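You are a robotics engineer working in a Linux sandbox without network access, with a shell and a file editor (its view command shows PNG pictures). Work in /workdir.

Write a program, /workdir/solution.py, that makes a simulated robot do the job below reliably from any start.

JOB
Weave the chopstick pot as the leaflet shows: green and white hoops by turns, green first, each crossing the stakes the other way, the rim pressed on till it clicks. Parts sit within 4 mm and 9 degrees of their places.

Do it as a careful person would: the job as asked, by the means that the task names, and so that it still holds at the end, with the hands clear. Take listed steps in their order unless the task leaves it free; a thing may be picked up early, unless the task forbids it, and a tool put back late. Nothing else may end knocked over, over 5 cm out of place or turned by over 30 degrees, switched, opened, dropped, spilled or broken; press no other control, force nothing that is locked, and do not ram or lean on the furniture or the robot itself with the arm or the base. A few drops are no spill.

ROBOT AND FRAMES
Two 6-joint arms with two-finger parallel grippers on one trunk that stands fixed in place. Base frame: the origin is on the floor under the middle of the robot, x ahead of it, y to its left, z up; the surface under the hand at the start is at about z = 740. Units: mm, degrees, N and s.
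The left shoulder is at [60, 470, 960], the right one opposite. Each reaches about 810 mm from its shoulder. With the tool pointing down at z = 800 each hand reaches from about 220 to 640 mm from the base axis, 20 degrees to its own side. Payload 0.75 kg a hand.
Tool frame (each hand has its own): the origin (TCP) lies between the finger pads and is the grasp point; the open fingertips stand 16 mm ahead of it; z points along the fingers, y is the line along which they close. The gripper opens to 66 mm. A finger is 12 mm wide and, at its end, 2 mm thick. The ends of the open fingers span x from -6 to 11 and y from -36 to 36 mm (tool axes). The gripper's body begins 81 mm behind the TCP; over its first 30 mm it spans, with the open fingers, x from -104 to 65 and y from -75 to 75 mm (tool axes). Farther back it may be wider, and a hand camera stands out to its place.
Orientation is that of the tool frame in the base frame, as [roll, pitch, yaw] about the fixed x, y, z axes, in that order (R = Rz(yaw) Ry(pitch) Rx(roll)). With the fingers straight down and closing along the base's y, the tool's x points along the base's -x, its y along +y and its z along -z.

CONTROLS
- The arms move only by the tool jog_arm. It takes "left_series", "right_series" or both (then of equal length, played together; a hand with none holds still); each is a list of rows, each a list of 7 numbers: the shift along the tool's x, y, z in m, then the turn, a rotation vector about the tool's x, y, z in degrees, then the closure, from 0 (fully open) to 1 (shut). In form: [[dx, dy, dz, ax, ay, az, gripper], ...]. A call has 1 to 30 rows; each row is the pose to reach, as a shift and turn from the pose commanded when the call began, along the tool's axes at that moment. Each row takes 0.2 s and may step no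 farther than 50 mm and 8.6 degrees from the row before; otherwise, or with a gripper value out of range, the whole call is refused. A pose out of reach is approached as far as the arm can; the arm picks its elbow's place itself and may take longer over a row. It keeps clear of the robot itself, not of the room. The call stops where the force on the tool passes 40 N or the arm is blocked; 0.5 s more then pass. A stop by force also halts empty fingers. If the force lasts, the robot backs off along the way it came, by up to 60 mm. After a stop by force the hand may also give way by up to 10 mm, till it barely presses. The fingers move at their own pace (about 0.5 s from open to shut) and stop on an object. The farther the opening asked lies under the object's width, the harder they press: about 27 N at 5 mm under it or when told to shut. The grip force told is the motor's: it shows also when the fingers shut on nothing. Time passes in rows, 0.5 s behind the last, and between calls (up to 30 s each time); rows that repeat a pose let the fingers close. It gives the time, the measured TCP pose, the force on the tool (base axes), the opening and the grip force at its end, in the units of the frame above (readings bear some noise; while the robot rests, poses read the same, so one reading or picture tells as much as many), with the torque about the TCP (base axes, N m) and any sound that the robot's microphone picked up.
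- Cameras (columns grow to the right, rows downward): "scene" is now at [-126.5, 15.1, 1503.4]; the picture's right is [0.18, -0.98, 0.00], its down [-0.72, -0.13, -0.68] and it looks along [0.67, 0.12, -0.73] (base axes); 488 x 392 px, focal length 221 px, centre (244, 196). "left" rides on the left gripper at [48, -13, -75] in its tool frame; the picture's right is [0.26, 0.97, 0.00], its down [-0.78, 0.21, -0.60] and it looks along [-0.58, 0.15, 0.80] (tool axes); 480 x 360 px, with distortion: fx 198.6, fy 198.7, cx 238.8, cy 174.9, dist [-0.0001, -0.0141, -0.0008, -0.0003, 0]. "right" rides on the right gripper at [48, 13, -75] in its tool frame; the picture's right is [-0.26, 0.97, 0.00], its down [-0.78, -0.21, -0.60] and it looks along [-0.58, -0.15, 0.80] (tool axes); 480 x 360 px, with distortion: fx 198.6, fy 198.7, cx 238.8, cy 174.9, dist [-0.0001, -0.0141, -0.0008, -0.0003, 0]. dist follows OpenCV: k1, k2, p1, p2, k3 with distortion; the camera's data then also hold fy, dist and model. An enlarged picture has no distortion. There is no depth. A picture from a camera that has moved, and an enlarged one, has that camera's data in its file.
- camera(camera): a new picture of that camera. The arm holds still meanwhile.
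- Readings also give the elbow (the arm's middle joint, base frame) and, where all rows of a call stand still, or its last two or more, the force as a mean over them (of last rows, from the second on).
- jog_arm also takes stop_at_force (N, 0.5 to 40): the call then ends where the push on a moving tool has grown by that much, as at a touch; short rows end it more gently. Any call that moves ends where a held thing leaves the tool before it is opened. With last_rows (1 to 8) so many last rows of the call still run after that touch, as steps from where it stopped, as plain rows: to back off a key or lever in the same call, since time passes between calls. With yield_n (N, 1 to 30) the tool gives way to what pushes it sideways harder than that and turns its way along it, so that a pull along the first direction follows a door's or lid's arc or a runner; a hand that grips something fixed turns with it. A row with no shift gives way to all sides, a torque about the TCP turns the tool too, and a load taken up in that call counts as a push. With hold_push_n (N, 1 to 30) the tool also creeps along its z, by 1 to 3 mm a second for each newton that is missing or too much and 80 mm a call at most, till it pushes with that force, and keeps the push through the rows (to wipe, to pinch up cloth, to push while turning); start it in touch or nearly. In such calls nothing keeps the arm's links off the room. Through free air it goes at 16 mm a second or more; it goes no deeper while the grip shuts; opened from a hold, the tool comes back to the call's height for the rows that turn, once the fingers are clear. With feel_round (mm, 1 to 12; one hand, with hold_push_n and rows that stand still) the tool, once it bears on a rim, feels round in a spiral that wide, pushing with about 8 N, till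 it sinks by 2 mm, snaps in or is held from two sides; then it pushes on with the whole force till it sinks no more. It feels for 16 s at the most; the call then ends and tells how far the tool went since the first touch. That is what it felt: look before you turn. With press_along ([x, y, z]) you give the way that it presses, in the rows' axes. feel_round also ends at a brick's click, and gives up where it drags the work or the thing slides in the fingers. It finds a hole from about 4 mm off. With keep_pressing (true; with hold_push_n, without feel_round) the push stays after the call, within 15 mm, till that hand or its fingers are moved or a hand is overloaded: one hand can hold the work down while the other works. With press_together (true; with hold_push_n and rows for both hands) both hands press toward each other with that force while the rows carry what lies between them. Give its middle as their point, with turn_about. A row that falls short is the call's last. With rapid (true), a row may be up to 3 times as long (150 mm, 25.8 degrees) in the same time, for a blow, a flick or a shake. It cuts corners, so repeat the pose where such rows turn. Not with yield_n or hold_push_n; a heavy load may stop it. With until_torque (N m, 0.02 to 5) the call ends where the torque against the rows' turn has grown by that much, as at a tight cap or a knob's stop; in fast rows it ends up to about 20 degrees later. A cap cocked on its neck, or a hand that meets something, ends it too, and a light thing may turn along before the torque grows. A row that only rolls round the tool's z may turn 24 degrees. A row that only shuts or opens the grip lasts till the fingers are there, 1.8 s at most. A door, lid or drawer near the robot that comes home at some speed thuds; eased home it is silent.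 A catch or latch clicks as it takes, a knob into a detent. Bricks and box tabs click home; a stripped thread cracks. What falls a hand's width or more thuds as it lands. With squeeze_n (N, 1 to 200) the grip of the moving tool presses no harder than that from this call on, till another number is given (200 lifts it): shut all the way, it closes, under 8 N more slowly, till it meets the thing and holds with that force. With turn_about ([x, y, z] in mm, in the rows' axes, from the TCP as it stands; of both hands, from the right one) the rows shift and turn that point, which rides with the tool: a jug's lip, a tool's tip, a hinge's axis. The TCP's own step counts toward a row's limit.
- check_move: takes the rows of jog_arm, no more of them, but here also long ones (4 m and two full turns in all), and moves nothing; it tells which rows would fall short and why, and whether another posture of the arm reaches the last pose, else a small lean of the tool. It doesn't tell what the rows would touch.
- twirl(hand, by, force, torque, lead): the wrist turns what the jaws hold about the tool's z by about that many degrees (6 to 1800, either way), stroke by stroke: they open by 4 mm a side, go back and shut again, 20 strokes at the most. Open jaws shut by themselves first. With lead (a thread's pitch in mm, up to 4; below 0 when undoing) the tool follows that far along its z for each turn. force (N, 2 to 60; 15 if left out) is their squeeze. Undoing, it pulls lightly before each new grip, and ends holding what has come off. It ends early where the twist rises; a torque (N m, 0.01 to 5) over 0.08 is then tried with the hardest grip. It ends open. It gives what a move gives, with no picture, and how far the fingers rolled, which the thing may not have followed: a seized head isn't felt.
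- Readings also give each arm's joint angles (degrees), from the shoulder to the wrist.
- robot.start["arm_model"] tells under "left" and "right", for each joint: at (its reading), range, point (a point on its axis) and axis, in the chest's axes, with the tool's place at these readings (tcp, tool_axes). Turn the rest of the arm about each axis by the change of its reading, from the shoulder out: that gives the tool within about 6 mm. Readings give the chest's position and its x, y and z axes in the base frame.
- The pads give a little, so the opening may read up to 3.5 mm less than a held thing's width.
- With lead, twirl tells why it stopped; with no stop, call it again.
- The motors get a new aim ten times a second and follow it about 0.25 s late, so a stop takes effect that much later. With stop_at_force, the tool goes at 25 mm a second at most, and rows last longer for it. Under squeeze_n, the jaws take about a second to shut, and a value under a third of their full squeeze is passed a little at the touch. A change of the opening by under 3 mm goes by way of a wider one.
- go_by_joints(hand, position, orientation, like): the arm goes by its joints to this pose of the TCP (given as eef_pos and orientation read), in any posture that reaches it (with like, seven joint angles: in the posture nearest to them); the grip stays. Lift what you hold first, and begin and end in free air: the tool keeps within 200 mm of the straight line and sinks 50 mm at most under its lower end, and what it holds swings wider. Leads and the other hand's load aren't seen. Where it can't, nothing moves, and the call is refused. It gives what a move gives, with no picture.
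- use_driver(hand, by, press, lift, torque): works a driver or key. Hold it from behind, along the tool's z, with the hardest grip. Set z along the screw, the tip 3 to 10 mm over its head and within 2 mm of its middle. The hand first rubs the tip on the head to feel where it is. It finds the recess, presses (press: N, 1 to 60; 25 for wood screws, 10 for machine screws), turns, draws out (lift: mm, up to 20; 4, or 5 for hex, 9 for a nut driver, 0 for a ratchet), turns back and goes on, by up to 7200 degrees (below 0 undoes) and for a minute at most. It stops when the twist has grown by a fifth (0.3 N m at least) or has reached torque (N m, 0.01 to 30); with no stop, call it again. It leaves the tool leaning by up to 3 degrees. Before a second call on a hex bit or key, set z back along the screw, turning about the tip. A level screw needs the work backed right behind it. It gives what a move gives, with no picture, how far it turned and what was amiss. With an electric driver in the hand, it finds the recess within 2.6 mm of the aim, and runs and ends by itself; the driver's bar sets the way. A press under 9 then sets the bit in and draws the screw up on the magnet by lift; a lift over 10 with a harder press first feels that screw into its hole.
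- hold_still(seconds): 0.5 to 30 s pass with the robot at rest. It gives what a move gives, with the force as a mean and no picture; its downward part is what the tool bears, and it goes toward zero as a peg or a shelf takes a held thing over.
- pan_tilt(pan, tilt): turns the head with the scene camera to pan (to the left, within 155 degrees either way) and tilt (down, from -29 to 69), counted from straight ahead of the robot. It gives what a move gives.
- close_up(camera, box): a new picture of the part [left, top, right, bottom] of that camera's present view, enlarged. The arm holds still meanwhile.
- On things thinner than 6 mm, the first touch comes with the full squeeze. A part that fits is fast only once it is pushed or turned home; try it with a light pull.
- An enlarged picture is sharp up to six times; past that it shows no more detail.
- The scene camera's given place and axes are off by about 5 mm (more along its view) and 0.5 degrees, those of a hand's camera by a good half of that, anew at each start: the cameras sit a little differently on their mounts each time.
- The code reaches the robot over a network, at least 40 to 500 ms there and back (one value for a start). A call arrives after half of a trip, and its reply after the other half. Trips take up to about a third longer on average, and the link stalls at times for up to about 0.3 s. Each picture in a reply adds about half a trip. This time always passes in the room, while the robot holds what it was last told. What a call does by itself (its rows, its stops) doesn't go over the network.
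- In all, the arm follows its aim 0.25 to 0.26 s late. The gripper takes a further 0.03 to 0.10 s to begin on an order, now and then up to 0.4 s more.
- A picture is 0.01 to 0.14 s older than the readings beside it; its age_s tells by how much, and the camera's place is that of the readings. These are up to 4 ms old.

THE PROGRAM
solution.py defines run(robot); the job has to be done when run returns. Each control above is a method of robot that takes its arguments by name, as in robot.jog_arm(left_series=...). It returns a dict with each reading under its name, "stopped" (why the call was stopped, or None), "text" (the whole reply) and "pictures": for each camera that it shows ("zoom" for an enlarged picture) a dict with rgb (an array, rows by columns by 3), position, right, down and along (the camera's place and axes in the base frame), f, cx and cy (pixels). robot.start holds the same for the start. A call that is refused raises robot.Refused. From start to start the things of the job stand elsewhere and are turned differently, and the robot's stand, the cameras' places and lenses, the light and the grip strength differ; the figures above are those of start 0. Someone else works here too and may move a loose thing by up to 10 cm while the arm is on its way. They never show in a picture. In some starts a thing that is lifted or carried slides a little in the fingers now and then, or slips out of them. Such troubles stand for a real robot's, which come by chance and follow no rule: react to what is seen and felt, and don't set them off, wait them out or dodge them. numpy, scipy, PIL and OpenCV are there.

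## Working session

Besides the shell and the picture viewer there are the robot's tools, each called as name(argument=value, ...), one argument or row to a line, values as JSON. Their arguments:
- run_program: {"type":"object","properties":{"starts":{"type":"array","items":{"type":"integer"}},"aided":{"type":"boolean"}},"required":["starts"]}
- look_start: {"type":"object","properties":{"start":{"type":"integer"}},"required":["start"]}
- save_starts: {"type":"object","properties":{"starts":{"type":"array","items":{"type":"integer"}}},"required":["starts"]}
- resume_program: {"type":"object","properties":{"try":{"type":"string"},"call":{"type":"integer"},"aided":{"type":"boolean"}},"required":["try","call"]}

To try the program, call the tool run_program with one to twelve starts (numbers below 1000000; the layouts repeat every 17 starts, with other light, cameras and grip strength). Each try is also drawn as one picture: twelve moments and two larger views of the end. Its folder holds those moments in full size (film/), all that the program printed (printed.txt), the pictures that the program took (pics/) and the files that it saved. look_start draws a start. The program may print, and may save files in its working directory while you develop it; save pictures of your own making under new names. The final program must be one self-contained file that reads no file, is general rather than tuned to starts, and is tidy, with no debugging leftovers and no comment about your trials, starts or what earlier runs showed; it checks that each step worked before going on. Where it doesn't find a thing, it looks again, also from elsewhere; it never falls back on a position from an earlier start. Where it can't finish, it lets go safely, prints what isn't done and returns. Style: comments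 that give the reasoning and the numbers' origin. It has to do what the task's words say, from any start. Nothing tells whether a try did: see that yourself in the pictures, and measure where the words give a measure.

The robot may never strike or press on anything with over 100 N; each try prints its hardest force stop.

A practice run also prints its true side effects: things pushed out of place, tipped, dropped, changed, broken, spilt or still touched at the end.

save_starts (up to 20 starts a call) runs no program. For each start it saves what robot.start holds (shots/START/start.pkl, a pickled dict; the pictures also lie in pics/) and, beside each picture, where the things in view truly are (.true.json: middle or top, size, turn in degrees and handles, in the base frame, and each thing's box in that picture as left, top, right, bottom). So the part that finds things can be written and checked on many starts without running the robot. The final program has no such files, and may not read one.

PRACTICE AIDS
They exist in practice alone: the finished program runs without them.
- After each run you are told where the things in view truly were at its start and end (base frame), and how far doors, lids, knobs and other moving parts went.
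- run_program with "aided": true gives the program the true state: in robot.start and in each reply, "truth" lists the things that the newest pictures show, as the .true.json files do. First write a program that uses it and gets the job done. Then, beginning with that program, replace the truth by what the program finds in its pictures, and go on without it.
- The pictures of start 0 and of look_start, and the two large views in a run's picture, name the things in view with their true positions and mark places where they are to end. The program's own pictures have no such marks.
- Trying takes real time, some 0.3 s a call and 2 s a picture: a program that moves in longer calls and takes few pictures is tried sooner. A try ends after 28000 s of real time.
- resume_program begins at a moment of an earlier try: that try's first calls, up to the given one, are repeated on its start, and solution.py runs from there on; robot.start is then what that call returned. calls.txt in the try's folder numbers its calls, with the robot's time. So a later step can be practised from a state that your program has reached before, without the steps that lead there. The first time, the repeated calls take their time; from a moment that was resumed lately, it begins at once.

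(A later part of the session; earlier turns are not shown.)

```bash
cd /workdir && cp solution.py /tmp/solution_024.py && cp -r src /tmp/src_024 && awk '/weave 8/{f=1} f' runs/024_start27/log.txt | grep -v " trim" | cut -c1-170 | head -50; grep -E "pressed 18|plant |   in |  top" runs/024_start27/log.txt | cut -c1-120 | grep -E "plant|pressed"
```

```text
 778  1563 weave 8 rim 630 [-27.66  42.22  59.96  -3.44  78.21  -4.12] side [  4.81 -37.91  11.85]
 780  1570     see left foot [476.2  202.08 766.19  -0.06  -0.6   18.93] moved [ 2.45 -0.14  1.25 -0.54 -0.87  0.12] 0.5 [-0.09 -0.2   0.82  1.31 -0.5   1.24]
 782  1572     held rim [ 0.32  0.18  0.92  0.46  1.34 -3.63] 0.86 11.5
 783  1572     see left foot [476.59 199.71 765.19   0.69  -0.21  22.27] moved [-2.6   1.18 -2.27  1.47  0.52  3.61] 0.46 [-0.01 -0.26  0.7   1.07 -0.98  1.65]
 789  1586     see left foot [476.09 199.51 765.84   0.28  -0.22  22.87] moved [-0.49 -0.34 -0.64 -0.41  0.16  0.46] 0.44 [-0.05 -0.47  0.78  1.16 -0.91  1.46]
 789  1586      poised [ 1.58 -0.57] 16.84
 792  1592     see left foot [476.63 199.68 765.76   0.31  -0.15  22.24] moved [ 0.03 -0.08  0.46 -0.02  0.14 -0.75] 0.49 [-0.07 -0.4   0.76  1.26 -0.96  1.29]
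 792  1592      poised [-0.35 -0.34] 13.7
 792  1592    poised [ 0.9   0.1  13.69  1.22 -1.58  0.71]
 793  1595    down [ 0.41 -0.66 -1.86  0.08 -0.11  0.7 ] [-6.1  1.3  0.8]
 794  1595     held rim [-0.    0.34 -0.76 -1.65 -0.41 -0.97] 0.83 11.5
 794  1595    seen [-0.03 -0.29 -2.55 -1.55 -0.55 -0.18] -3.57 -1.51
 795  1597    down [ 0.05 -0.02 -5.15 -1.66 -0.33  0.03] [-12.9   7.9   0.6]
 796  1597     held rim [-0.38  0.09 -1.73 -1.25 -2.36 -5.26] 0.8 11.5
 796  1597    seen [-0.23  0.08 -6.94 -2.88 -2.72 -5.17] -9.53 -4.28
 798  1601     held rim [ 0.1  -0.5   0.02  2.16 -0.21 -0.24] 0.83 11.5
 799  1601     see left foot [477.55 199.79 765.63   0.31  -0.    21.88] moved [ 0.35 -0.31 -0.01 -0.    0.24 -0.5 ] 0.48 [-0.09 -0.4   0.78  1.36 -1.    1.11]
 804  1613     see left foot [475.86 200.48 765.65   0.3   -0.33  23.32] moved [ 0.09  0.32  0.26 -0.19 -0.54  1.63] 0.43 [-0.06 -0.38  0.8   1.25 -0.81  1.36]
 804  1613      poised [ 1.77 -0.52] 16.09
 806  1616     see left foot [472.94 203.86 766.15  -0.65  -0.39  20.93] moved [ 0.72 -2.02  3.03 -2.12 -0.11 -3.02] 0.59 [-0.24 -0.24  0.97  1.82 -0.05  0.43]
 806  1616      poised [ 1.35 -3.4 ] 14.98
 808  1619     see left foot [471.26 206.41 766.12  -0.95  -0.42  21.05] moved [-0.28  0.25  2.1  -0.92 -0.01 -0.41] 0.67 [-0.36 -0.05  1.    2.21  0.22 -0.31]
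 808  1619      poised [ 0.89 -2.35] 14.03
 814  1631     see left foot [470.45 207.55 766.11  -1.17  -0.46  20.28] moved [ 0.42  0.47  1.7  -0.45 -0.18 -0.84] 0.55 [-0.37  0.17  0.97  2.22  0.32 -0.38]
 814  1631      poised [ 1.24 -1.34] 15.4
 819  1641     see left foot [470.08 208.61 766.49  -1.08  -0.58  20.07] moved [ 0.22  1.25  1.49  0.05 -0.23 -0.17] 0.5 [-0.35  0.33  0.94  2.15  0.28 -0.31]
 819  1641      poised [ 0.54 -1.42] 13.68
 821  1645     see left foot [469.6  208.98 766.51  -1.16  -0.58  19.94] moved [ 0.09  0.14  0.56 -0.15 -0.08 -0.07] 0.49 [-0.34  0.39  0.93  2.13  0.33 -0.23]
 821  1645      poised [ 0.53 -0.56] 16.23
 821  1645    poised [ 2.02  1.12 16.16  1.14 -1.3   0.04]
 822  1648    down [-0.15 -0.13 -3.51 -0.31  0.17  0.06] [-4.7  1.5  1.5]
 823  1648     held rim [-0.06  0.03  0.48  0.9   0.39 -0.21] 0.85 11.5
 823  1648    seen [ 0.26 -0.33 -2.99  0.62  0.64 -0.14] -3.58 -2.39
 824  1651    down [-1.49 -1.39 -7.71 -0.02  1.29 -0.24] [-13.8   7.5  -2.2]
 825  1651     held rim [ 0.08 -0.1   0.29  0.65  0.41 -4.04] 0.88 11.5
 825  1651    seen [-1.07 -1.33 -7.33  0.62  1.7  -4.19] -8.46 -6.19
 825  1651    deep [-1.07 -1.33 -7.33  0.62  1.7  -4.19] [-13.8   7.5  -2.2]
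 827  1656 --- step
 829  1658   rim [-2.66  3.71 -5.1  -0.19 -5.52 -0.  ] 0.77
 833  1666   press 10 0 [-1.    0.37 -1.16 -0.19 -0.51  0.34] [ 4.7 -3.  14.6] 
 835  1668   rim [-1.23 -1.9   3.36 -5.22 -8.63  0.03] 0.73
 839  1675   press 10 12 [ 0.66 -0.11  4.12 -0.09  0.58  0.2 ] [-4.2  3.2  8. ] 
 841  1677   rim [ 1.75  1.29 -2.86  0.89 -8.36  0.99] 0.74
 846  1688   press 10 -12 [-2.71  0.73 -1.82 -0.32 -0.92  0.19] [ 1.5 -0.6 12.7] 
 848  1690   rim [ 0.43 -0.41 -0.41  3.25 -5.75  4.01] 0.71
 853  1700   press 16 0 [-0.1   2.45  1.81 -0.9  -0.22  0.15] [ 0.1  0.4 14. ] 
 855  1702   rim [-1.25  1.98  0.57  0.81 -3.23  0.03] 0.71
 859  1710   press 16 12 [ 0.41  3.01  3.   -0.37 -0.01  0.24] [10.  -6.7 20. ] 
 861  1712   rim [-0.28  0.36 -2.03  0.67 -5.54 -4.18] 0.75
 866  1722   press 16 -12 [-0.34  1.48 -0.51 -0.71 -0.62  0.15] [11.4 -7.  20.6] 
  61   153 plant 7 0
 131   258    pressed 18 [ -2.64   2.33 -19.5 ] [-0.5  0.7 17.2]
 144   280 plant 6 180
 163   315    pressed 18 [  1.98  -1.1  -21.74] [13.  -8.9 24.9]
 175   334 plant 0 0
 193   367    pressed 18 [ -2.32   1.53 -21.31] [ 1.4 -2.3 19.2]
 206   389 plant 5 180
 223   420    pressed 18 [  0.67  -0.83 -22.44] [ 1.6 -2.  19.8]
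 236   440 plant 1 0
 256   476    pressed 18 [ -3.4    1.78 -22.84] [ 8.9 -5.5 21.7]
 268   494 plant 4 180
 291   536    pressed 18 [ -2.7    1.84 -22.16] [ 5.1 -2.9 21.1]
 303   556 plant 2 0
 320   585    pressed 18 [  0.47  -0.46 -21.25] [ 9.7 -5.7 21.6]
 333   605 plant 3 180
 360   655    pressed 18 [ -1.35   1.74 -23.74] [10.1 -6.8 22.5]
```

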